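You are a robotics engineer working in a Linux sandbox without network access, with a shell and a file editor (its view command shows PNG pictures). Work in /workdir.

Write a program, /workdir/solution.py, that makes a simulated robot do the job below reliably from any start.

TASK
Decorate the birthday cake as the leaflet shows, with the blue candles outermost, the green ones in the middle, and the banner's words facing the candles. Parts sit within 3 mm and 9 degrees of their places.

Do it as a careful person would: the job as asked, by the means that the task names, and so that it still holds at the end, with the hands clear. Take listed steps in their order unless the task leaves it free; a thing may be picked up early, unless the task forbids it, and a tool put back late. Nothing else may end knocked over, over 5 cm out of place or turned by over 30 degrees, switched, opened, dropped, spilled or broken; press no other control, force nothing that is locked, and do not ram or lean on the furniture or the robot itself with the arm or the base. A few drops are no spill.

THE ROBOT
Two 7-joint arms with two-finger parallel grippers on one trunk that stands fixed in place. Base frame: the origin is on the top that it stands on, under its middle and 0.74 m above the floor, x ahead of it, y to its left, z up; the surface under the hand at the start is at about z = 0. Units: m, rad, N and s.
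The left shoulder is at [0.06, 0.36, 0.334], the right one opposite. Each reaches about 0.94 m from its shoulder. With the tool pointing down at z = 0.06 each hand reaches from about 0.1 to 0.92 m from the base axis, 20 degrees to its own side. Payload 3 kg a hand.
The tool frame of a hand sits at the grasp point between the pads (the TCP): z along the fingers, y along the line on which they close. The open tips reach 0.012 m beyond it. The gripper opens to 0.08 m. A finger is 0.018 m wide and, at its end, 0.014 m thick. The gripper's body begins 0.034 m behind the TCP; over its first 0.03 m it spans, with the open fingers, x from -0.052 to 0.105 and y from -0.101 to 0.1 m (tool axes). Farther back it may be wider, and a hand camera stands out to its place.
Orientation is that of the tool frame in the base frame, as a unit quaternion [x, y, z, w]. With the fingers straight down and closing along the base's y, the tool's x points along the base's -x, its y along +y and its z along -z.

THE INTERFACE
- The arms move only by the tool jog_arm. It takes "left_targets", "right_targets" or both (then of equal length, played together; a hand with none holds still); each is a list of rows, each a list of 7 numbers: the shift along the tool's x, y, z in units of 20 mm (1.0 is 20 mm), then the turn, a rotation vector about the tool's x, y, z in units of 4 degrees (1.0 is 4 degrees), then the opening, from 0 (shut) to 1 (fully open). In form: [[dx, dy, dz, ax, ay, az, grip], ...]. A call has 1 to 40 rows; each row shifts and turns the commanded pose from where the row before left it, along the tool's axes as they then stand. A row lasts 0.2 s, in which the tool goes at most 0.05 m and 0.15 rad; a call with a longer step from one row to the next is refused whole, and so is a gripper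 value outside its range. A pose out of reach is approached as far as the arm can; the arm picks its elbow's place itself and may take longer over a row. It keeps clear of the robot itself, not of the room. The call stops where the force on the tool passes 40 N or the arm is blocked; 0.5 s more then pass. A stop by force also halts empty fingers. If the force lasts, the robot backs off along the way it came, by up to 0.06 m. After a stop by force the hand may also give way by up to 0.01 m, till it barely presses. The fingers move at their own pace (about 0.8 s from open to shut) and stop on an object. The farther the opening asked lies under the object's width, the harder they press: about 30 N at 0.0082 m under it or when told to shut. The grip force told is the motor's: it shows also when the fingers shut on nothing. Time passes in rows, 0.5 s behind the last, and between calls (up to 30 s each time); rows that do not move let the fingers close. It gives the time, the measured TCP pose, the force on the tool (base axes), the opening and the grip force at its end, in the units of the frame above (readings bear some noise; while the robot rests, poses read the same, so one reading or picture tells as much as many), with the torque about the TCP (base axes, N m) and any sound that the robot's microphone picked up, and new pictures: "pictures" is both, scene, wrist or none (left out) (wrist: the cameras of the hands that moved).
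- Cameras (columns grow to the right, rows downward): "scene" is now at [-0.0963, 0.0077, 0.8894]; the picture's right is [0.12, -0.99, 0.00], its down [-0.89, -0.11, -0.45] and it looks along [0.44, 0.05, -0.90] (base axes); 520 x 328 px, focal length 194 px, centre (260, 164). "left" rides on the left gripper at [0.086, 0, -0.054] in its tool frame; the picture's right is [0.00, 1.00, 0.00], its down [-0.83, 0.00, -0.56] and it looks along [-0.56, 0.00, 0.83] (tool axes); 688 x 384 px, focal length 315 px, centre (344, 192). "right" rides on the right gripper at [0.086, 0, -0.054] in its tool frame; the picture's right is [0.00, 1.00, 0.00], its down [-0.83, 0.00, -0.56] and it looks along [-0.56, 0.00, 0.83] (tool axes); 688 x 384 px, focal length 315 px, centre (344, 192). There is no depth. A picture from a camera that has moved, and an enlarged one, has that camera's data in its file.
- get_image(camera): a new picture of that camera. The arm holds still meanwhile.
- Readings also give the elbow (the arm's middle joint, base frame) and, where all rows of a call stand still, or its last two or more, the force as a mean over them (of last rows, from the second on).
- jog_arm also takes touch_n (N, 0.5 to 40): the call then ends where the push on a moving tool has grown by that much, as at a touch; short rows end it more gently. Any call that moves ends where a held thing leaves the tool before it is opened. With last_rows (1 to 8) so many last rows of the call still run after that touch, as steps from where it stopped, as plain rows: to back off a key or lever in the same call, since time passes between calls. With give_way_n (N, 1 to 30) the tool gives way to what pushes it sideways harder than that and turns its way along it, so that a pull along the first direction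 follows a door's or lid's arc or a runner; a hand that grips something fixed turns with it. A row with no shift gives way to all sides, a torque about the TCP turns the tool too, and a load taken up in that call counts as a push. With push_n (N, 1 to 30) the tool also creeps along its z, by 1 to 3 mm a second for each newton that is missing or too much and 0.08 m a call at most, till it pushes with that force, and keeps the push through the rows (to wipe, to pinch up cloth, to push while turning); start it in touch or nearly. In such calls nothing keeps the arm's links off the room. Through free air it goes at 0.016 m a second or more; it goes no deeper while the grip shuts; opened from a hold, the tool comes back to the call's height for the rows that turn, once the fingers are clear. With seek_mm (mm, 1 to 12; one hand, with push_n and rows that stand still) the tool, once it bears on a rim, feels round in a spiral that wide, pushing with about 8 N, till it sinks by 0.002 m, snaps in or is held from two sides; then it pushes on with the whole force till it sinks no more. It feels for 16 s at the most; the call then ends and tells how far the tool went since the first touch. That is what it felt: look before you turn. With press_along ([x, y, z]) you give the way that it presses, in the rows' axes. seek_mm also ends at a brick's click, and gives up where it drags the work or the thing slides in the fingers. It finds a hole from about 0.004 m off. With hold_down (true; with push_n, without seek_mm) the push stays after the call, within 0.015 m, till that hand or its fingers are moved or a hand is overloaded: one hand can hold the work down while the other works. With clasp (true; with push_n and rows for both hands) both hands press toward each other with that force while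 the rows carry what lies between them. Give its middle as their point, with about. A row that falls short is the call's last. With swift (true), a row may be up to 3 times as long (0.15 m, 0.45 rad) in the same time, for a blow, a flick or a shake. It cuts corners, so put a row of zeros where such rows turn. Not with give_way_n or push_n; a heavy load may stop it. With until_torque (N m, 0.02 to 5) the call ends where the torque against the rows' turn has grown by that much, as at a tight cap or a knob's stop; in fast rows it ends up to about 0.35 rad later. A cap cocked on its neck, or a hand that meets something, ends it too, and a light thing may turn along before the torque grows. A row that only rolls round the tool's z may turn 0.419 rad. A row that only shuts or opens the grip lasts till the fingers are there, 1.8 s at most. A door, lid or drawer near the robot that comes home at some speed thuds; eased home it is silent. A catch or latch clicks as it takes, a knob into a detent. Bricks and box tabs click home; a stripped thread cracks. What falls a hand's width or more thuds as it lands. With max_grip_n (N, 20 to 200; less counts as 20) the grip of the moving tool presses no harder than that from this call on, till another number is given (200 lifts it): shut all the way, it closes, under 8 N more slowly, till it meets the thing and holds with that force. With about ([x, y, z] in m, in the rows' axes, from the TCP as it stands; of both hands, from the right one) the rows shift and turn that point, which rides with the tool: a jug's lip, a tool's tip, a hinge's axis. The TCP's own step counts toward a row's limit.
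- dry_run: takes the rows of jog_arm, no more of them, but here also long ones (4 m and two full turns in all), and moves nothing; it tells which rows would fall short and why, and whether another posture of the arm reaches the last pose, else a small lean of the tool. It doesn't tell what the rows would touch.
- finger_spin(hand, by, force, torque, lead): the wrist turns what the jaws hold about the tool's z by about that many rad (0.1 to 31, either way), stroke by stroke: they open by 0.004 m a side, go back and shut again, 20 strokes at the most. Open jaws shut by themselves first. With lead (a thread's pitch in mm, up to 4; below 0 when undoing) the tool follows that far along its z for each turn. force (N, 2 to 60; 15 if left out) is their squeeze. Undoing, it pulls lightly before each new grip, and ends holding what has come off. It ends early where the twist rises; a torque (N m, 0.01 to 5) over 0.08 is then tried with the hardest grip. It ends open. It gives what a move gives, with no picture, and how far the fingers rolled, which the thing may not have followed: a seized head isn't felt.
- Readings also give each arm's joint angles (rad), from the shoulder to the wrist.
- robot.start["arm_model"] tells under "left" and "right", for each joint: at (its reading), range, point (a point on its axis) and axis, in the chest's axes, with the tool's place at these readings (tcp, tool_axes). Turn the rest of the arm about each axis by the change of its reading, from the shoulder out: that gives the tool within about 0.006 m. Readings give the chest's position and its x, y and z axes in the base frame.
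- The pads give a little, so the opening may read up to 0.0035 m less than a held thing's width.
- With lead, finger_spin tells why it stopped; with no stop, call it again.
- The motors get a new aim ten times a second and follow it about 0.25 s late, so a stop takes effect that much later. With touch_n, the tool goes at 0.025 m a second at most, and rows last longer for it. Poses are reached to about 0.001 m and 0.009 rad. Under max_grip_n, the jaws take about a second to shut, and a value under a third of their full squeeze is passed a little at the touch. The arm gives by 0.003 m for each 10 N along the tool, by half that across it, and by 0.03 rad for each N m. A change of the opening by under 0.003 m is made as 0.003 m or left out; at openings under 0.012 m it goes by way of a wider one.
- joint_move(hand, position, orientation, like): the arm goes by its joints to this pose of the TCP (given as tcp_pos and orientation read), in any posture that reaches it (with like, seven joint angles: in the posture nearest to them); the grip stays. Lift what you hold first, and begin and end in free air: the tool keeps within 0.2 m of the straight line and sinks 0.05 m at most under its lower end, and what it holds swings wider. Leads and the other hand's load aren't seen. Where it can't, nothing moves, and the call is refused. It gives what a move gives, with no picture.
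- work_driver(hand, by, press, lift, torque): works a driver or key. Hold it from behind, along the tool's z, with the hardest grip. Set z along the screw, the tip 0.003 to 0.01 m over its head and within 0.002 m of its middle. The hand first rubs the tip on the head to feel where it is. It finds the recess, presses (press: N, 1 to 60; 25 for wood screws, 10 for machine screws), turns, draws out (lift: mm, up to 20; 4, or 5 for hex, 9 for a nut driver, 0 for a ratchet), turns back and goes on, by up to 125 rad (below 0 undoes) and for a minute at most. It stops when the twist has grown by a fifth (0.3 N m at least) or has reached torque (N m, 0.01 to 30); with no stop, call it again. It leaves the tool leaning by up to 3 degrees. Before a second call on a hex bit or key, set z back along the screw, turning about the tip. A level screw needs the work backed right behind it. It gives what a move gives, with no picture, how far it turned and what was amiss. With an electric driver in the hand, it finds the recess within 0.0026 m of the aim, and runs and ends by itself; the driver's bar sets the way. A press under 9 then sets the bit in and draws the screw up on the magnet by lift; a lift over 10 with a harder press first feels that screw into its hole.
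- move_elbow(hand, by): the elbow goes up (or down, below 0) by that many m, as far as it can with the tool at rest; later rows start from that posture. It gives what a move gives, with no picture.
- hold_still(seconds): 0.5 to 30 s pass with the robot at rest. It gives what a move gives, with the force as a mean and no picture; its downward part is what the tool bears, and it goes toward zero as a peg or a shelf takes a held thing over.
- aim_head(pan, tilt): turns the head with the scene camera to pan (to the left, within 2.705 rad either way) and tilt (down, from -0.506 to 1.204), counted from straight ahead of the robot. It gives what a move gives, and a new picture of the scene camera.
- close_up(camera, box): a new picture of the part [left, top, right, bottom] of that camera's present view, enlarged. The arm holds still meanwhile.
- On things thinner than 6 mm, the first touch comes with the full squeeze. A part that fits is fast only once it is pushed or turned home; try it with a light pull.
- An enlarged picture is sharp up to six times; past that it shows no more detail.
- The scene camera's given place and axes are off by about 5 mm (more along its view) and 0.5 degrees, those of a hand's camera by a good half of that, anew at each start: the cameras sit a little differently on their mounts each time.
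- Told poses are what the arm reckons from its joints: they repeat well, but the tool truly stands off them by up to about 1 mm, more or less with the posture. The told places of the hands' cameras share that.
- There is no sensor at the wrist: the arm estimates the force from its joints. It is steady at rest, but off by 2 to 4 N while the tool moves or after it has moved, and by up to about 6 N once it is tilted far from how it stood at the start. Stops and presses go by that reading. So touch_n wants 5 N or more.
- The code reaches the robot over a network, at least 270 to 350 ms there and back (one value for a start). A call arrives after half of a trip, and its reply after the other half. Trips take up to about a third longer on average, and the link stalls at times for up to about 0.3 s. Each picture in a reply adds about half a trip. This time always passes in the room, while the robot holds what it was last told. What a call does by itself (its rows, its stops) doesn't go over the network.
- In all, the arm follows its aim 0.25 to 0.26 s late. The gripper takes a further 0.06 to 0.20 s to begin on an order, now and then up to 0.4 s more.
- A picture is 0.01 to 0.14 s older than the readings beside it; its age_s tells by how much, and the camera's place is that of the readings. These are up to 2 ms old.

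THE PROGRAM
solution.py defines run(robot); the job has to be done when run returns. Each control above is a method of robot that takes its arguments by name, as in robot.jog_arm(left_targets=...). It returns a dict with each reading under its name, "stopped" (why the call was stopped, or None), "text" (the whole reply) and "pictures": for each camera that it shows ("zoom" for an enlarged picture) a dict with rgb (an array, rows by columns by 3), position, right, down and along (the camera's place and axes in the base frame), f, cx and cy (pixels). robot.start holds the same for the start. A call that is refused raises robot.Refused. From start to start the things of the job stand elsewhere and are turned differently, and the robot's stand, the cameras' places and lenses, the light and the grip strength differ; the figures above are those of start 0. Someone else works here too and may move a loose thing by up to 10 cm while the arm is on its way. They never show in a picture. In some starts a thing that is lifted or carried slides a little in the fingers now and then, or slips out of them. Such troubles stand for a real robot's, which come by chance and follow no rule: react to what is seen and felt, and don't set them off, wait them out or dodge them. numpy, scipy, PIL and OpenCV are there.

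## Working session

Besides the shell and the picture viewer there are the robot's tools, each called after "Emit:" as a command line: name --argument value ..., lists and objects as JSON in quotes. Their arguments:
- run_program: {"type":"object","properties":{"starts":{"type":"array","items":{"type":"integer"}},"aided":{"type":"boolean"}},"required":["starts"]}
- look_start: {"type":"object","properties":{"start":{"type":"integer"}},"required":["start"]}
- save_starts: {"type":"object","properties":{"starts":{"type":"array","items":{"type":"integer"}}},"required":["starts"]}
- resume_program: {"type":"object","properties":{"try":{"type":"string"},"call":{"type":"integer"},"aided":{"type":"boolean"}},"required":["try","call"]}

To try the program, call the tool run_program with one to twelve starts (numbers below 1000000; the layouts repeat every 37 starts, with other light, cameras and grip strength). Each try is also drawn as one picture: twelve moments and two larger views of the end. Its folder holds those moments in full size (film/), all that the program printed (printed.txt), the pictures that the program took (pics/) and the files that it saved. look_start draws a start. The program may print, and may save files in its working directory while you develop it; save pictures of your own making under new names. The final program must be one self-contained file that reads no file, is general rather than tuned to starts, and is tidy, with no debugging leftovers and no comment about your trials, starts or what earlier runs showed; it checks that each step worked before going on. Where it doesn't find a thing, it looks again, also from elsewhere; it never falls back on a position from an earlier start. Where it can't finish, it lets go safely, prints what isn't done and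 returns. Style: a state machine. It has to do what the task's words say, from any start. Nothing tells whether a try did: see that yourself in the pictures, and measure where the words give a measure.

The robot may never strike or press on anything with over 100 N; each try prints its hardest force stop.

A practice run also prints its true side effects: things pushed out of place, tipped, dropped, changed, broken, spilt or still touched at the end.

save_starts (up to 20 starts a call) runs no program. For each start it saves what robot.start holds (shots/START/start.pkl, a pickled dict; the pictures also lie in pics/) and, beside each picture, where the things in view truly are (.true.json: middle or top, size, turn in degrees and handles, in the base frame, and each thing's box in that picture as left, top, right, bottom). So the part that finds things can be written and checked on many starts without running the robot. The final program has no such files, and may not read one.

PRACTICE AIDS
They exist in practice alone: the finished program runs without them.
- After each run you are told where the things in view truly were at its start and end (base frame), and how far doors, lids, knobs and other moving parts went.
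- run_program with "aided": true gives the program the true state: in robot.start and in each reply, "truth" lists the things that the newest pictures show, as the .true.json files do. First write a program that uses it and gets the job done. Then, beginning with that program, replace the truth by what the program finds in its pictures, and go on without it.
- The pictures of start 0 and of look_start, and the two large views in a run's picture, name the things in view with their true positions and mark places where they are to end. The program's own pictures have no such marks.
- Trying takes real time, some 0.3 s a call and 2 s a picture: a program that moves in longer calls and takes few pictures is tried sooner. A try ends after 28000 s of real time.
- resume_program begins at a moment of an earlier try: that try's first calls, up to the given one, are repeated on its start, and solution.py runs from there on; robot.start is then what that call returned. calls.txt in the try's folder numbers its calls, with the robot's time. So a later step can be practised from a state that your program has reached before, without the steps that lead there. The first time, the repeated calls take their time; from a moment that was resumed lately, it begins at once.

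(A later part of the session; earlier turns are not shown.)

```bash
cd /workdir; cat src/h_plan.py src/f_kit.py
```

```text
# ---------------------------------------------------------------- choosing holds

STANDOFF = 0.05  # behind a hold, along the tool
RISE = 0.05  # of the entry over the standoff
LIFT = 0.08
HOVER = 5 * MM  # of a part over its seat
PASS_COST = 3.0
AWKWARD = 8.0  # a cost of seating a part that calls for a finer search


@dataclass
class Reach:
    """A way for a hand to come to a part or its seat, with the postures at entry, standoff, hold and lift."""
    hand: str
    hold: Hold
    tool: Pose
    q: np.ndarray
    cost: float


def stations_of(tool):
    standoff = tool.shifted(-STANDOFF * tool.z)
    return [standoff.shifted(RISE * UP), standoff, tool, tool.shifted(LIFT * UP)]


def reaches(space, hand, poses, holds, costs, near, most):
    """The best reach for each of the holds on a part that may count as being at any of the poses."""
    found = []
    for opening in {hold.opening for hold in holds}:
        which, spin = grid([i for i, hold in enumerate(holds) if hold.opening == opening], np.arange(len(poses.p)))
        tools = poses[spin] @ join([hold.tool for hold in holds])[which]
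        cost = np.broadcast_to(costs, (len(poses.p), len(holds)))[spin, which]
        found += [Reach(hand, holds[which[p.index]], tools[p.index], p.q, p.cost)
                  for p in postures(space, hand, stations_of(tools), opening, cost, near, which, most=most)]
    return sorted(found, key=lambda reach: reach.cost)


def pinches(space, hand, part, near, rng, count=700):
    """Reaches that nip a lying part from above, whichever way it lies: good enough to drag it."""
    points, centre = part.pose.to_world(part.shape.balls[:, :3]), part.pose.at(*part.shape.centroid)
    found = []
    for width in (0.024, 0.036, 0.05, 0.07):
        opening = Hold(Pose(), width, 0.0).opening
        yaw, lean, roll, along, across = rng.uniform(-1, 1, (5, count)) * [[np.pi], [0.9], [0.12], [0.006], [0.5]]
        axes = turn(UP, yaw) @ turn(EY, lean) @ turn(EX, roll) @ TOOL_DOWN
        across *= width - 0.02
        tools = Pose(centre, axes) @ Pose(np.stack([along, across, np.full(count, -PAD_MIDDLE)], -1))
        lowest = tools.to_world(hand_points(opening))[..., 2].min(-1)
        tools = tools.shifted((points[:, 2].min() + 2 * MM - lowest)[:, None] * UP)
        local, core = tools.to_local(points), tools.to_local(centre[None])[:, 0]
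        play = np.min([hand_distance(local + back * UP, opening).min(-1) for back in (0, 0.012, 0.025)], axis=0)
        fits = (play > 2.5 * MM) & (np.abs(core[:, 0]) < 6 * MM) & (core[:, 2] < 11 * MM)
        cost = 2 * np.abs(tools.y @ part.pose.z) + lean ** 2 + 40 * np.abs(across) + 100 * np.abs(core[:, 0])
        stations = [*stations_of(tools)[:3], stations_of(tools)[1]]
        for p in postures(space, hand, stations, opening, np.where(fits, cost, np.inf), near, most=1):
            found.append(Reach(hand, Hold(part.pose.inverse() @ tools[p.index], width, 0.0, False),
                               tools[p.index], p.q, p.cost))
    return found


def cramping(space, spots):
    """How much stands in the way of a hand that comes down on the spots."""
    rings = np.concatenate([radius * heading(circle(12)) + rise * UP
                            for radius, rise in ((0.025, 0.015), (0.045, 0.025), (0.07, 0.045), (0.11, 0.05))])
    return 12 * (space.distance(spots[:, None] + rings) < 0.012).mean(-1)


def rake_stroke(table, space, hand, load, part, rng, count=4000):
    """Postures and tool poses with which a held stick sweeps a part into the open, or None."""
    centre = part.pose.at(*part.shape.centroid)
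    bearing, slope, spin = rng.uniform(-np.pi, np.pi, (3, count))
    lean, lead, push = rng.uniform((0, 0.012, 0.035), (1.1, 0.04, 0.08), (count, 3)).T[..., None]
    way, axis = heading(bearing), np.cos(lean) * UP + np.sin(lean) * heading(slope)
    spot = np.array([*centre[:2], part.corners[:, 2].min()])
    tips = spot - lead * way + 0.01 * UP - 0.005 * axis / np.cos(lean)
    start = Pose(tips, swing(UP, axis) @ turn(UP, spin)) @ load.hold.tool
    stroke = [start.shifted(share * (lead + push) * way) for share in (0, 0.25, 0.5, 0.75, 1)]
    path = [start.shifted(LIFT * UP), *stroke, stroke[-1].shifted(0.035 * UP)]
    cost = sum(cramping(space, spot + share * push * way) for share in (0.4, 1))
    cost += np.abs(dot(axis, way)) - lean[:, 0] + 30 * lead[:, 0]
    stick = moved_balls(load.hold.tool.inverse(), load.part.shape.balls)[::2, :3]
    for tools, touched in zip(path, [[]] * 2 + [[part]] * 5):
        live = np.nonzero(np.isfinite(cost))[0]
        gaps = table.space([load.part, *touched]).distance(tools[live].to_world(stick)).min(-1, initial=1)
        cost[live[gaps < 1.5 * MM]] = np.inf
    for posture in postures(space, hand, path, load.hold.opening, cost, least=3 * MM, most=1):
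        return posture.q, [tools[posture.index] for tools in stroke]
    return None


def seating_cost(kind, hold):
    """Upright holds are better, and so are those from which the hand's camera sees past the part to its seat."""
    view = View(hold.tool @ CAMERA_MOUNT, FOCAL_LENGTH, PICTURE_SIZE / 2)
    points = np.concatenate([kind.tips, kind.tips - 0.012 * UP])
    fingers = Thing(hand_shape(round(hold.width, 3), 6), hold.tool)
    seen = view.contains(view.project(points), 15) & ~fingers.hides(points, view.pose.p, MM)
    steep = np.clip((32 * DEG - angle_between(view.pose.p, UP)) / (10 * DEG), 0, 1)
    return hold.cost + 0.3 * angle_between(hold.tool.z, -UP) ** 2 + max(steep, 2 - 2 * seen.mean())


def seat_reaches(table, space, hand, seat, holds, finely):
    """The best reach for each of the holds. A fine search tries more turns, and letting go a little higher."""
    kind, marks = seat.kind, table.marks(seat)
    spins, shares = grid(circle(kind.turns * (3 if finely and kind.is_round else 1)), (0, 0.1, 0.2) if finely else (0,))
    poses = table.seat_pose(seat, marks) @ Pose(R=turn(UP, spins))
    hovering = poses.shifted((seat.sink + HOVER) * UP)[:, None] @ join([hold.tool for hold in holds])
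    eyes = (hovering @ CAMERA_MOUNT).p.reshape(-1, 3)
    screens = table.screens(marks + table.spare_parts(kind, seat.colour))
    seen = np.mean([in_sight(screens, eyes, mouth + 3 * MM * UP, 2 * MM) for mouth in mouths_of(marks)], axis=0)
    whims = 0.25 * seat.failures * (1 + np.cos(spins + table.rng.uniform(-np.pi, np.pi)))
    costs = [seating_cost(kind, hold) for hold in holds] + 1.5 * (1 - seen).reshape(-1, len(holds))
    poses = poses.shifted((kind.drop + shares[:, None] * seat.sink) * UP)
    return reaches(space, hand, poses, holds, costs + (whims + 7 * shares)[:, None], None, len(holds))


def can_pass(kind, first, second):
    """A rough test whether two hands find room on the part with these holds."""
    others = kind.spins @ second.tool
    apart = norm(others.at(0, 0, PAD_MIDDLE) - first.tool.at(0, 0, PAD_MIDDLE)) > 0.02
    return (apart & (angle_between(others.z, first.tool.z) > 85 * DEG)).any()


def onward_costs(table, space, seat):
    """For each hand and hold, what it costs to seat the part from there, with up to two passes."""
    kind, holds = seat.kind, seat.kind.holds
    costs = {hand: np.full(len(holds), np.inf) for hand in HANDS}
    for finely in (False, True):
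        for hand in HANDS:
            for reach in seat_reaches(table, space, hand, seat, holds, finely):
                costs[hand][holds.index(reach.hold)] = reach.cost
        if np.min(list(costs.values())) < AWKWARD:
            break
    passes = np.array([[PASS_COST + a.cost if can_pass(kind, a, b) else np.inf for b in holds] for a in holds])
    for _ in range(2):
        costs = {hand: np.minimum(costs[hand], (passes + costs[OTHER[hand]]).min(1)) for hand in HANDS}
    return costs


def pass_stations(tool):
    return [tool.shifted(-back * tool.z) for back in (0.075, 0.03, 0)]


def pass_plans(space, giver, held, part, onward, rng, count=5000):
    """Yields ways to pass the part on: the giver's reach and the taker's, the best first."""
    taker, kind = OTHER[giver], part.kind
    which, spin = grid(np.nonzero(np.isfinite(onward))[0], np.arange(kind.turns))
    if not len(which):
        return
    takes = held.tool.inverse() @ kind.spins[spin] @ join([hold.tool for hold in kind.holds])[which]
    gaps = np.zeros(len(which))
    for opening in {hold.opening for hold in kind.holds}:
        alike = np.array([kind.holds[i].opening == opening for i in which])
        if alike.any():
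            gaps[alike] = hand_gaps(takes[alike], opening, held.opening)
    pair_costs = np.where(gaps > 1.5 * MM, onward[which] + 1.5 * np.maximum(1 - gaps / 0.005, 0), np.inf)
    pair_costs += np.maximum(angle_between(takes.z, -UP) - 60 * DEG, 0)
    if np.isinf(pair_costs.min()):
        return
    chances = np.exp(pair_costs.min() - pair_costs)
    pair = rng.choice(len(which), count, p=chances / chances.sum())
    across = unit(-SIDE[giver] * EY + 0.35 * rng.normal(size=(count, 3)))
    axes = turn(across, rng.uniform(-np.pi, np.pi, count)) @ swing(unit(UP - takes.z[pair]), across)
    gives = Pose(rng.uniform((0.25, -0.2, 0.18), (0.55, 0.2, 0.4), (count, 3)), axes)
    tools = gives @ takes[pair]
    sights = [unit(gives.p - pose.at(*CAMERA_MOUNT.p)) for pose in (gives, tools)]
    costs = pair_costs[pair] + least_strain(taker, tools) + 3 * gives.p[:, 2] + dot(*sights) ** 2
    costs[space.distance(gives.p) < 0.06] = np.inf
    backs = gives.shifted(-STANDOFF * gives.z)
    for give in postures(space, giver, [gives, backs], held.opening, costs, least=0.02, most=40):
        hold, tool = kind.holds[which[pair[give.index]]], tools[[give.index]]
        stations = pass_stations(tool)
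        if sweep_clearance(space, stations, hold.opening)[0] < 0.02:
            continue
        shared = space.with_arm(giver, give.q[0], held.opening)
        for take in postures(shared, taker, stations, hold.opening):
            yield (Reach(giver, held, gives[give.index], give.q, give.cost),
                   Reach(taker, hold, tool[0], take.q, onward[which[pair[give.index]]]))


def hand_gaps(tools, opening, other_opening):
    """Between a hand that comes to the tool poses and another hand at the origin."""
    gaps = np.zeros(len(tools.p))
    facing = tools.z[:, 2] < 0.1
    tools = tools[facing]
    gaps[facing] = np.min([np.minimum(hand_distance(at.to_world(hand_points(opening)), other_opening).min(-1),
                                      hand_distance(at.to_local(hand_points(other_opening)), opening).min(-1))
                           for at in (tools, tools.shifted(-0.015 * tools.z))], axis=0)
    return gaps
# ---------------------------------------------------------------- the kit

# Parts have their origin at the lower end and their z along the axis. Sizes are in millimetres.
SPIKE = lathe((0.4, 0), (2, 3.6), (2, 22.5))
ROSE_SHAPE = Shape(SPIKE, lathe((11.4, 22), (13.4, 28), (13.6, 34), (9.5, 39), (5, 41.5), slack=0.8))
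HOLDER_SHAPE = Shape(SPIKE, lathe((8, 22), (10.6, 24.4), (10.6, 25), slack=0.5), lathe((7, 24.5), (7, 37)))
POST_SHAPE = Shape(lathe((1.5, 0), (3, 3), (3, 147), (1.5, 150)), lathe((6, 112), (6, 117)))
CANDLE_SHAPE = Shape(lathe((3, 0), (4, 1.5), (4, 66), (1.5, 69), slack=0.1), lathe((0.4, 68), (0.4, 74), sides=6))


def star_ray(angle):
    rim = [(radius * np.sin(angle + by), 21 + radius * np.cos(angle + by))
           for radius, by in ((0, 0), (7.6, -36 * DEG), (17, 0), (7.6, 36 * DEG))]
    return Solid([(x, y, z) for x, z in rim for y in (-3, 3)])


STAR_SHAPE = Shape(lathe((6, 0), (6, 10)), *map(star_ray, circle(5)))
BANNER_SHAPE = Shape(block((-50, -1.5, 0), (50, 1.5, 28)), block((-55, -1.5, 13), (55, 1.5, 25)),
                     *(lathe((7, 13), (7, 25), at=(x, 0)) for x in (-60, 60)))

PAD_MIDDLE = 3.25 * MM
FINGER_PLAY = 5 * MM  # between an opened finger and the part
LEANS = DEG * np.array([0, 22, -22, 45, -45, 66, -66, 90, -90, 114, -114, 135, -135, 158, -158, 180])
STEEP_LEANS = np.concatenate([LEANS[:9], DEG * np.array([11, -11, 33, -33])])


@dataclass(eq=False)
class Hold:
    """A way to hold a part: the tool's pose in the part's frame."""
    tool: Pose
    width: float
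    cost: float
    firm: bool = True  # otherwise it is only good for dragging the part

    @property
    def opening(self):
        return round(max(self.width + 2 * FINGER_PLAY, 0.016), 4)

    def suits(self, shape):
        """Whether the hand clears the part, shut and on its way in."""
        points = self.tool.to_local(np.concatenate([shape.corners, shape.edges[0][::3]]))
        return (hand_distance(points, self.width + 2 * MM).min() > 0.3 * MM
                and all(hand_distance(points + back * UP, self.opening).min() > MM for back in (0, 0.015, 0.03)))


def holds_on(width, height, leans=LEANS, depths=(0,), cost=0.0, clear=0, x=0, closing=np.eye(3)):
    """Holds whose pads centre on the height, or with clear (+1, -1) stay just above or below it."""
    holds = []
    for lean, depth in zip(*grid(leans, depths)):
        axes = closing @ turn(EY, lean) @ TOOL_DOWN
        extent = 6 + 4.25 * (abs(np.sin(lean)) + abs(np.cos(lean))) - clear * depth * np.cos(lean)
        point = MM * np.array([x, 0, height + clear * extent])
        holds.append(Hold(Pose(point - (PAD_MIDDLE + depth * MM) * axes[:, 2], axes), width * MM, cost + 0.15 * depth))
    return holds


@dataclass(eq=False)
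class Kind:
    name: str
    shape: Shape
    colour: str
    turns: int  # in so many turns about its axis it looks the same
    mouth: float  # the height on the part at which it begins to enter its seat
    sink: float  # how far it goes in from there
    drop: float  # how far above its place it is let go
    rests: dict  # the tilts at which it can lie about, in degrees, each with how odd that would be
    offered: list  # holds, some of which may not fit

    @property
    def is_round(self):
        return self.turns > 2

    @property
    def tips(self):
        """The points of the part that enter its seat first."""
        return MM * np.array([(x, 0, 0) for x in ((-60, 60) if self is BANNER else (0,))]) + self.mouth * UP

    def oddness(self, pose):
        """How unlikely it is that the part lies so tilted."""
        tilt = angle_between(pose.z, UP) / DEG
        return min(odd + ((tilt - abs(rest)) / 6) ** 2 for rest, odd in self.rests.items())

    @cached_property
    def holds(self):
        return [hold for hold in self.offered if hold.suits(self.shape)]

    @cached_property
    def spins(self):
        return Pose(R=turn(UP, circle(self.turns)))


LEVEL, FLAT = {90: 0}, {90: 0, -90: 0}
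QUARTER_TURN, HALF_TURN = turn(UP, np.pi / 2), turn(UP, np.pi)
SPIKE_HOLDS = holds_on(4, 20.5, LEANS[5:], clear=-1)
CARD_HOLDS = [hold for side in (np.eye(3), HALF_TURN) for x in (0, -14, 14, -28, 28)
              for hold in holds_on(3, 22.5, DEG * np.array([0, 22, -22, 33, -33, 45, -45]), cost=abs(x) / 25, x=x,
                                   closing=side)]
SLEEVE_HOLDS = [hold for side in (np.eye(3), HALF_TURN) for x in (-60, 60)
                for hold in holds_on(14, 19, LEANS[3:9], cost=1.5, x=x, closing=side)]
LYING_BANNER_HOLDS = [hold for face in (90, -90) for side in (np.eye(3), HALF_TURN) for x in (-62, 62)
                      for hold in holds_on(12, 19, LEANS[:3], (5,), cost=2, x=x, closing=turn(EX, face * DEG) @ side)]
LYING_STAR_HOLDS = holds_on(12, 6.5, DEG * np.array([-90, -102, -114]), (4, 6), cost=2, clear=-1, closing=QUARTER_TURN)

ROSE = Kind("rose", ROSE_SHAPE, "red", 24, 0, 22 * MM, 3 * MM, {68: 0, 143: 0, 179: 0, 105: 12},
            holds_on(28, 35, LEANS[:9]) + SPIKE_HOLDS)
HOLDER = Kind("candle holder", HOLDER_SHAPE, "white", 24, 0, 22 * MM, 2.5 * MM, {68: 0, 110: 0, 179: 5, 8: 12, 40: 12, 143: 12},
              holds_on(14, 25, STEEP_LEANS, (0, 3), clear=1) + holds_on(14, 25, [0], cost=1, clear=1, x=-4) + SPIKE_HOLDS)
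POST = Kind("post", POST_SHAPE, "yellow", 24, 0, 40 * MM, 3 * MM, LEVEL,
            holds_on(6, 134, LEANS[:9], (0, 5)) + holds_on(6, 80, LEANS[3:13], (0, 5), cost=0.3))
CANDLE = Kind("candle", CANDLE_SHAPE, "", 24, 0, 10 * MM, 2 * MM, LEVEL,
              holds_on(8, 55, LEANS[:9], (0, 6.3)) + holds_on(8, 22, LEANS[3:], (0, 6.3), cost=0.5))
STAR = Kind("star", STAR_SHAPE, "yellow", 2, 0, 10 * MM, 1.5 * MM, FLAT,
            holds_on(6, 24, LEANS[:9]) + holds_on(12, 12, LEANS[5:], cost=1, clear=-1) + LYING_STAR_HOLDS)
BANNER = Kind("banner", BANNER_SHAPE, "teal", 1, 13 * MM, 33 * MM, 2 * MM, FLAT,
              CARD_HOLDS + SLEEVE_HOLDS + LYING_BANNER_HOLDS)
STICKS = POST, CANDLE  # that can serve as a rake

# The cake, with x along the banner and y from the candles toward it.
CAKE_TOP = 87 * MM
CAKE_SHAPE = Shape(lathe((125, 0), (125, 12), sides=36), lathe((101, 12), (101, 83), sides=36))
DRUM_RADIUS = 0.125  # of the board under it
BEADS = with_radius(0.096 * heading(circle(72)) + 0.0885 * UP, 0.0062)
ROSE_SPOTS = ((0, -14), (-34, 8), (34, 8))
POST_SPOTS = ((-60, 48), (60, 48))
CANDLE_SPOTS = {(-68.6, -18.4): "blue", (-50.2, -50.2): "yellow", (-18.4, -68.6): "green",
                (18.4, -68.6): "green", (50.2, -50.2): "yellow", (68.6, -18.4): "blue"}
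RING_PATTERN = Pattern("pink", 0.096 * heading(circle(48)) + 0.09 * UP,
                       np.resize([0.086, 0.076], 48)[:, None] * heading(circle(48)) + 0.09 * UP)


def hole(kind, spot=(0, 0)):
    radius = {POST: 3.4, CANDLE: 4.4}.get(kind, 2.6)
    return lathe((radius, -1), (radius, -0.95), at=spot, slack=0.15, sides=16)


# The stand that holds the posts, stars, banner and candles, with the places of these.
STAND_TOP, STAND_SINK = 25 * MM, 19 * MM
STAND_SHAPE = Shape(block((-95, -90, 0), (95, 90, 24), slack=0.5), step=4 * MM)
STOCK = ([(POST, (x, 68, 6)) for x in (-75.5, 75.5)] + [(STAR, (x, 70, 29)) for x in (-28, 28)]
         + [(BANNER, (0, 26, 24))] + [(CANDLE, (x, y, 6)) for x in (-60, 0, 60) for y in (-20, -65)])
PEGS = with_radius(MM * np.array([(x, y, z) for x, y in ((-28, 70), (28, 70), (-60, 26), (60, 26))
                                  for z in (30, 38, 46)]), 0.004)
BOARD_SHAPE = Shape(block((-95, -85, 0), (95, 85, 30), slack=0.5), step=4 * MM)
RACK_SHAPE = Shape(block((-108, -108, 0), (108, 108, 110)))
BOARD_PATTERN = border_pattern("wood", *polygon_border(
    [(-95, -90, 20), (95, -90, 20), (95, 90, 20), (-95, 90, 20), (-95, -90, 20)], 9), (24, 6, 14))
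BANNER_PATTERN = Pattern("teal", MM * np.stack(grid(np.arange(-60, 61, 10), [23, 26, 29], [38, 50]), -1),
                         MM * np.stack(grid(np.arange(-60, 61, 10), [-23, -26, -29], [38, 50]), -1))

# A leaflet stands like a tent; x runs from its foot toward its ridge.
LEAFLET_SHAPE = Shape(Solid([(x, y, z) for x, z in ((-96, 0), (96, 265), (200, 0)) for y in (-210, 210)]))
LEAFLET_PATTERN = border_pattern("light", *polygon_border(
    [(30, 210, 174), (-96, 210, 0), (-96, -210, 0), (30, -210, 174)], 15), (4, 9, 4, 16))
ARM_BASE_SHAPE = Shape(lathe((80, 0), (80, 60), (62, 150)), block((-160, -98, 0), (25, 98, 25)),
                       block((-160, -80, 0), (0, 80, 140)))
```

```bash
cd /workdir; cat src/i_crew.py; cat dev/hooks.py dev/ctx.sh dev/dd.sh
```

```text
# ---------------------------------------------------------------- the two arms at the table

GRIP_FORCE = 20
TOUCH_FORCE = 5
BUMP_FORCE = 9
BASE_ROOMS = [(*shoulder[:2], 0.101, 0.15) for shoulder in SHOULDER.values()]  # that the robot keeps its hands out of


@dataclass
class Load:
    """A part in a hand."""
    hand: str
    part: Part
    hold: Hold


class Crew(Body):
    """Moves the arms among the things on the table, and takes pictures with what is known to stand in the way."""

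    def __init__(self, robot, table, rng):
        super().__init__(robot)
        self.table, self.rng = table, rng
        self.load = None

    def holds_part(self, hand):
        return self.load is not None and self.load.hand == hand

    def carried(self):
        """The held part, at its present pose."""
        self.load.part.pose = self.tool[self.load.hand] @ self.load.hold.tool.inverse()
        return self.load.part

    def note_grasp(self, pose):
        """Takes a measured pose of the held part as its place in the fingers."""
        self.load.hold = Hold(pose.inverse() @ self.tool[self.load.hand], self.load.hold.width, 0.0)
        self.carried()

    def check_load(self):
        if self.load and self.opening[self.load.hand] < max(self.load.hold.width - 5 * MM, MM):
            part, self.load = self.carried(), None
            raise Lost(part, "has slipped out of the fingers")

    def jog(self, hand, *targets, **options):
        stopped = super().jog(hand, *targets, **options)
        self.check_load()
        return stopped

    def joint_move(self, hand, q, splits=3):
        try:
            return super().joint_move(hand, q, splits)
        finally:
            self.check_load()

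    def load_balls(self, hand):
        if not self.holds_part(hand):
            return NO_BALLS
        return moved_balls(self.load.hold.tool.inverse(), self.load.part.shape.balls)

    def fixed_space(self, without=()):
        space = self.table.space([*without, self.load.part] if self.load else without)
        return replace(space, drums=space.drums + BASE_ROOMS, refused=self.refused[-3:])

    def space_beside(self, hand, stations=None, space=None):
        """The free space with this hand's arm in it, where it is or at the stations."""
        space = space or self.fixed_space()
        for q in [self.q[hand]] if stations is None else stations:
            space = space.with_arm(hand, q, self.opening[hand], self.load_balls(hand))
        return space

    def try_travel(self, hand, goal):
        """Goes to the posture if there is a way past the other arm as it stands. Returns its success."""
        spaces = self.fixed_space(), self.space_beside(OTHER[hand], space=open_space())
        route = find_route(spaces, hand, self.q[hand], goal, self.opening[hand], self.load_balls(hand), self.rng)
        return route and all(self.joint_move(hand, piece) for q in route for piece in pieces(hand, self.q[hand], q))

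    def travel(self, hand, stations):
        """Goes to the first of the postures; the other arm first makes way for all of them."""
        other = OTHER[hand]
        for attempt in range(4):
            if attempt:
                self.make_way(other, [self.q[hand], *stations])
            if attempt == 3:
                self.make_way(hand)
            space = self.space_beside(other, space=open_space())
            gap = space.gaps(hand, stations, self.opening[hand], self.load_balls(hand))[:2].min()
            if gap > (0.0 if attempt else 0.03) and self.try_travel(hand, stations[0]):
                return
        raise Trouble(f"the {hand} arm finds no way")

    def make_way(self, hand, stations=None):
        """Takes the arm up and out to its own side, clear of the other arm at the stations."""
        count, side = 300, SIDE[hand]
        spots = self.rng.uniform((0.15, 0.2, 0.4), (0.55, 0.7, 0.65), (count, 3))
        tools = Pose(spots * (1, side, 1), rotation(self.rng.normal(size=(count, 3)) * (0.3, 0.3, 0.8)) @ TOOL_DOWN)
        space = self.space_beside(OTHER[hand], stations)
        cost = 4 * norm(spots - (0.4, 0.55, 0.5))
        search = partial(postures, space, hand, [tools], self.opening[hand], cost, self.q[hand], most=3)
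        return any(self.try_travel(hand, posture.q[0]) for posture in search(least=0.035) or search(least=0.015))

    def steer(self, hand, *targets, **options):
        """Like jog, but allows for how far the tool stands off its commanded pose."""
        offset = self.tool[hand].inverse() @ self.aim[hand]
        return self.jog(hand, *(target @ offset for target in targets), **options)

    def arm_screens(self, hand, q):
        return [Thing(hand_shape(round(self.opening[hand], 3)), tool_pose(hand, q)),
                Balls(with_radius(arm_balls(hand, q), ARM_BALLS[:, 4]))]

    def shoot(self, hand, points=None, margin=0.008):
        """A picture, or a close-up of the points."""
        view = self.picture(hand) if points is None else self.close_up(hand, points, margin)
        if self.load:
            self.carried()
        fingers = Thing(hand_shape(round(self.opening[hand], 3), 6), self.tool[hand])
        view.in_way = [fingers, *self.arm_screens(OTHER[hand], self.q[OTHER[hand]])]
        view.screens = self.table.screens()
        view.doubt = 0.3 * MM + 0.004 * (view.pose.p[2] if points is None else norm(np.mean(points, 0) - view.pose.p))
        return view

    def eyes_round(self, target, distances, elevations, count=900):
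        """Random places for a camera round the target."""
        rise, distance = self.rng.uniform(*elevations, count)[:, None] * DEG, self.rng.uniform(*distances, count)
        directions = np.cos(rise) * heading(self.rng.uniform(-np.pi, np.pi, count)) + np.sin(rise) * UP
        return target + distance[:, None] * directions

    def lookouts(self, hand, space, points, eyes, screens, cost=0.0, most=4):
        """Postures from which the hand's camera has the points in sight."""
        tools = view_poses(points.mean(0), eyes, self.rng)
        local = (tools @ CAMERA_MOUNT).to_local(points)
        framed = (np.abs(local[..., :2] / local[..., 2:] + (0, 0.13)) < (0.95, 0.42)).all(-1)
        hidden = 1 - np.mean(framed.T & [in_sight(screens, eyes, point, 1.5 * MM) for point in points], axis=0)
        cost = np.where(hidden < 0.5, cost + 6 * hidden, np.inf)
        sides = (np.arctan2(*(eyes - points.mean(0))[:, :2].T) / (40 * DEG) + 5).astype(int)
        return postures(space, hand, [tools], self.opening[hand], cost, self.q[hand], sides, 0.025, most)

    def look_at(self, points, eyes, cost=0.0, without=()):
        """Brings whichever free hand does it best to one of the eyes, and returns that hand."""
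        space, screens = self.fixed_space(), self.table.screens(without)
        found = [(posture, hand) for hand in HANDS if not self.holds_part(hand)
                 for posture in self.lookouts(hand, space, points, eyes, screens, cost, 2)]
        for posture, hand in sorted(found, key=lambda pair: pair[0].cost):
            try:
                self.travel(hand, posture.q)
            except Trouble as trouble:
                print(trouble)
                continue
            if not in_sight(self.arm_screens(OTHER[hand], self.q[OTHER[hand]]), points, self.camera(hand).p, 0.02).all():
                self.make_way(OTHER[hand])
            return hand
        raise Trouble("no camera gets a view")


class Gauge:
    """Views of a seat from the working hand's camera and from the free hand's, which is moved about for it."""

    def __init__(self, crew, seat, reach):
        self.crew, self.seat, self.reach, self.observer = crew, seat, reach, OTHER[reach.hand]
        self.marks, self.found = crew.table.marks(seat), []
        self.latest = {}  # the last view of each camera, from which the next one takes its offset

    @property
    def mouths(self):
        return mouths_of(self.marks)

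    def move_observer(self, tool, part, others):
        """To where the seat shows beside the working hand at this tool pose, from another side than the others."""
        crew, reach, mouths, is_hole = self.crew, self.reach, self.mouths, not self.seat.on
        points = np.concatenate([mouths + rise * UP for rise in (0.002, 0.008, 0.018 if is_hole else -0.006)])
        screens = crew.table.screens([part, *self.marks]) + crew.arm_screens(reach.hand, reach.q[2])[1:]
        screens.append(Thing(hand_shape(round(crew.opening[reach.hand], 3)), tool))
        eyes = crew.eyes_round(mouths.mean(0), (0.15, 0.42), (17, 58) if is_hole else (8, 45), 2000)
        sights = mouths.mean(0) - eyes
        cost = 5 * np.max([dot(unit(sights), unit(mouths.mean(0) - other)) ** 2 for other in others], axis=0)
        cost += 4 * norm(sights) + 2 * (unit(sights)[:, 2] + (0.5 if is_hole else 0.35)) ** 2
        cost += 8 * ~in_sight(screens, eyes, points[0], 2.5 * MM)
        space = crew.space_beside(reach.hand, reach.q[1:])
        self.latest.pop(self.observer, None)
        for attempt in range(2):
            if attempt:
                crew.make_way(self.observer, reach.q[1:])
            for posture in crew.lookouts(self.observer, space, points, eyes, screens, cost, 4):
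                if crew.try_travel(self.observer, posture.q[0]):
                    return
        raise Trouble(f"the {self.observer} camera gets no view of the seat")

    def view(self, hand, points):
        view, earlier = self.crew.shoot(hand, points), self.latest.get(hand)
        if earlier and earlier.offset.any():
            view.shift(earlier.offset, 0.4 * MM)
        self.latest[hand] = view
        return view

    def register(self, views):
        """Finds the seat's marks, and shifts the views till they agree on them. Tells which show which mark."""
        shown = []
        for mark in self.marks:
            shift, tilt = (0.3 * MM, 0.4 * DEG) if mark in self.found else (2.5 * MM, 1.5 * DEG)
            turns = [tilt * mark.pose.x, tilt * mark.pose.y] if self.seat.on else []
            freedom = Freedom(mouths_of([mark])[0], [shift * EX, shift * EY, 0.4 * shift * UP], turns)
            clear = [view.without(mark, self.crew.table.base_of(self.seat)) for view in views]
            fit = fit_pose(mark.shape, mark.pose, freedom, clear, self.crew.rng, 2500)
            shown.append(fit.borne_out(18 if self.seat.on else 6.5))
            if shown[-1].any():
                mark.pose = fit.pose
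                self.found.append(mark)
            for view, pixels in compress(zip(views, fit.shifts), shown[-1]):
                view.shift(-view.pose.R[:, :2] @ pixels / view.scale_at(mark.middle), 0.08 * MM)
        for view in views:
            if not view.offset.any():
                view.doubt = 2 * MM
        return np.array(shown)

    def spread(self, views, shown):
        """The sine of the widest angle between views that show a mark, for the mark that is worst off."""
        sights = unit(np.array([view.pose.p for view in views]) - self.mouths.mean(0))
        sines = norm(np.cross(sights[:, None], sights))
        return min(sines[np.ix_(good, good)].max(initial=0) for good in shown)


# ======================= DEV HOOKS
import pickle,time,os,sys,traceback,io
np.set_printoptions(suppress=True,linewidth=170,precision=1)
LOG=open('log.txt','w',buffering=1); _print=print; T0=time.time()
LAST=['']; QLOG=open('q.txt','w',buffering=1)
def print(*a):
    LOG.write(' '.join(map(str,a))+'\n')
    if not str(a[0]).startswith('!!'): LAST[0]=str(a[0])
class Spy:
    def __init__(s,robot): s.r=robot; s.start=robot.start; s.Refused=robot.Refused; s.truth=robot.start.get('truth',[]); s.calls=DEV.get('call',0); s.time=0; s.pics=0
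    def __getattr__(s,name):
        f=getattr(s.r,name)
        def call(**k):
            try: r=f(**k)
            except s.Refused as e:
                print('    REFUSED',name,e,np.round(k.get('like',[]),3).tolist(),'from',{h:q.round(3).tolist() for h,q in JOB[0].crew.q.items()}); raise
            s.calls+=1; s.truth=r.get('truth',s.truth); s.time=r.get('time',s.time); s.pics+=len(r.get('pictures') or {})
            for t in r.get('truth',[]):
                if t['name'] in ('birthday cake','cake','candle stand','rose stand') or 'cake' in t['name'] or 'stand' in t['name']:
                    c=np.array(t['centre']); o=s.__dict__.setdefault('big',{}).setdefault(t['name'],(c,t['yaw']))
                    if norm(c-o[0])>.0015: print(f"    MOVED [{s.calls}] {t['name']} {o[0]/MM} {o[1]} -> {c/MM} {t['yaw']}"); s.big[t['name']]=(c,t['yaw'])
            if name=='jog_arm':
                h='left' if 'left_targets' in k else 'right'; rows=np.array(k[h+'_targets'])
                print(f"    [{s.calls}] jog {h} n={len(rows)} d={rows[:,:3].sum(0)*20} g={rows[-1,6]*80:.1f} open={r[h+'_opening']*1e3:.1f} F={np.array(r[h+'_contact_force'])}",r['stopped'] or '')
            elif name=='joint_move':
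                h=k['hand']; print(f"    [{s.calls}] move {h} {np.array(k['position'])*1e3} dq={np.abs(np.array(r[h+'_joint angles'])-k['like']).max():.2f} open={r[h+'_opening']*1e3:.1f}",r['stopped'] or '')
            if name in('jog_arm','joint_move'): QLOG.write(f"{s.calls} {name} {h} {list(r['left_joint angles'])} {list(r['right_joint angles'])} {k.get('like')}\n")
            snd=[l for l in r.get('text','').split('\n') if 'sound' in l.lower() or 'heard' in l.lower()]
            if snd and 'none' not in snd[0].lower(): print('    SOUND',snd)
            return r
        return call
JOB=[0]; NFIT=[0]; QUIET=[0]
def _overlay(shape,fit,views,tag):
    ims=[]
    for v,sh in zip(views,fit.shifts):
        im=np.clip(v.rgb[:,:,::-1]*(130/max(v.rgb.mean(),60)),0,255).astype(np.uint8).copy()
        o=shape.outline(fit.pose,v)
        for u,w in v.project(fit.pose.to_world(o.points))+sh: cv2.circle(im,(int(u*8),int(w*8)),9,(0,255,0),-1,cv2.LINE_AA,3)
        ims.append(cv2.resize(im,(688,384)))
    NFIT[0]+=1; os.makedirs('fits',exist_ok=True)
    im=np.hstack(ims[:3]); cv2.putText(im,f'{NFIT[0]} {tag} {np.round(fit.support,2).tolist()}',(4,18),0,.6,(0,255,255),2)
    cv2.imwrite(f'fits/{NFIT[0]:03d}.jpg',im,[1,70])
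    return NFIT[0]
def _name(shape): return next((k.name for k in (ROSE,HOLDER,POST,CANDLE,STAR,BANNER) if k.shape is shape),'board' if shape in (STAND_SHAPE,BOARD_SHAPE) else 'pads' if shape is OPEN_PADS else 'hole')
def _report(shape,pose,fit,views,tag):
    n=_overlay(shape,fit,views,tag)
    d=(fit.pose.at(*shape.middle)-pose.at(*shape.middle))/MM
    print(f"  fit#{n} {tag} {_name(shape)} q={fit.quality:.2f} sup={np.round(fit.support,2).tolist()} seen={np.round(fit.seen).astype(int).tolist()} strain={fit.strain:.1f} d={d} rot={fit.pose.gap_to(pose)[1]/DEG:.1f} at={fit.pose.at(*shape.middle)/MM} tilt={angle_between(fit.pose.z,UP)/DEG:.1f}")
_fit=fit_pose
def fit_pose(shape,pose,freedom,views,rng,count=1200):
    fit=_fit(shape,pose,freedom,views,rng,count)
    if not QUIET[0]: _report(shape,pose,fit,views,sys._getframe(1).f_code.co_name)
    return fit
_best=best_fits
def best_fits(shape,*a,**k):
    QUIET[0]+=1; fits=_best(shape,*a,**k); QUIET[0]-=1
    if not QUIET[0]: _report(shape,fits[0].pose,fits[0],a[1],sys._getframe(1).f_code.co_name)
    return fits
_loose=Table.fit_loose
def _fl(s,kind,spot,views,rivals=()):
    QUIET[0]+=1; fit=_loose(s,kind,spot,views,rivals); QUIET[0]-=1; _report(kind.shape,fit.pose,fit,views,'fit_loose'); return fit
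Table.fit_loose=_fl
_m=Pattern.matches
def _ma(s,*a,**k):
    r=_m(s,*a,**k)
    if sys._getframe(1).f_code.co_name=='has_moved': print(f'  stay {s.colour} {len(s.on)} {r[0][1]:.2f}')
    return r
Pattern.matches=_ma
class _P(pickle.Pickler):
    def persistent_id(s,o): return s.names.get(id(o))
def _consts(): return {k:v for k,v in globals().items() if isinstance(v,(Kind,Shape)) and k.isupper()}
def _save(job,path):
    with open(path,'wb') as f:
        p=_P(f); p.names={id(v):k for k,v in _consts().items()}; p.names[id(job.crew.robot)]='robot'
        p.names.update({id(v):'class '+k for k,v in globals().items() if isinstance(v,type) and v.__module__==__name__})
        p.dump(job)
def _load(path,robot):
    u=type('U',(pickle.Unpickler,),dict(persistent_load=lambda s,k: robot if k=='robot' else globals()[k.split()[-1]]))(open(path,'rb'))
    j=u.load()
    for k in ('drags','alarms','reviews','strokes','passes','shoves'): j.__dict__.setdefault(k,0)
    j.__dict__.setdefault('gauge',None)
    for p in j.table.parts:
        for v in p.views: v.__dict__.setdefault('offset',np.zeros(3))
    return j
View.__getstate__=lambda s:{k:v for k,v in s.__dict__.items() if k not in('tensor','edge_distance','logs','colour_numbers')}
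def run(robot):
    robot=Spy(robot); troubles=[]
    if DEV.get('state'):
        job=_load(DEV['state'],robot); job.crew.read(robot.start); state=getattr(job,DEV.get('enter','choose'))
    else: job=Job(robot); state=job.prepare
    JOB[0]=job; os.makedirs('states',exist_ok=True)
    if 'setup' in DEV: DEV['setup'](job)
    try:
        while state:
            name=state.__name__; t=time.process_time()
            if name in DEV.get('save',('choose',)):
                os.makedirs('states',exist_ok=True); _save(job,f'states/{robot.calls:04d}_{name}.pkl')
            print(f"== {name} call={robot.calls} t={robot.time:.0f} real={time.time()-T0:.0f} cpu={time.process_time():.0f} pics={robot.pics} seat={job.seat}")
            if name=='approach' or name=='align':
                r=job.reach; print(f"  reach {r.hand} w={r.hold.width/MM:.0f} lean={angle_between(r.hold.tool.z,-UP)/DEG:.0f} cost={r.cost:.1f} at={r.tool.p/MM} z={r.tool.z.round(2).tolist()}")
            if name in DEV.get('before',{}): DEV['before'][name](job)
            state=job.step(state)
            if state==job.recover or name=='start_over':
                print('!! TROUBLE'); _save(job,f'states/{robot.calls:04d}_trouble.pkl'); troubles.append(f'{robot.calls}:{LAST[0]}')
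                if len(troubles)>=DEV.get('troubles',99): break
            if name=='check' and job.seat.part:
                c=job.seat.part.middle; near=[t for t in robot.truth if norm(np.array(t['centre'])-c)<.02]
                print('  truth',[(t['name'],(np.array(t['centre'])/MM).round().tolist(),t['tilt'],t['yaw']) for t in near],'mine',c/MM)
            if sum(s.part is not None for s in job.table.seats)>=DEV.get('parts',99) or time.time()-T0>DEV.get('real',6600): break
    except Exception:
        print(traceback.format_exc()); _print(traceback.format_exc()[-700:])
    _print('done',sum(s.part is not None for s in job.table.seats),f't={robot.time:.0f} real={time.time()-T0:.0f} cpu={time.process_time():.0f}',troubles)
def _stop(job): raise SystemError('stop')
ctx () 
{ 
    grep -n "\[$2\]" runs/${R:-023}_start$1/log.txt | head -1 | cut -d: -f1 | xargs -I{} awk -v n={} -v a=$3 -v b=$4 'NR>=n-a && NR<=n+b {print substr($0,1,170)}' runs/${R:-023}_start$1/log.txt;
    echo ------
}
#!/bin/bash
# dd.sh seeds... : two dry runs at a time
cd /workdir; export OMP_NUM_THREADS=1; mkdir -p /tmp/dry; printf '%s\n' "$@" | xargs -P2 -I{} sh -c 'python dev/dry.py {} > /tmp/dry/{}.txt 2>&1'; for s in "$@"; do tail -n 14 /tmp/dry/$s.txt; done
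```

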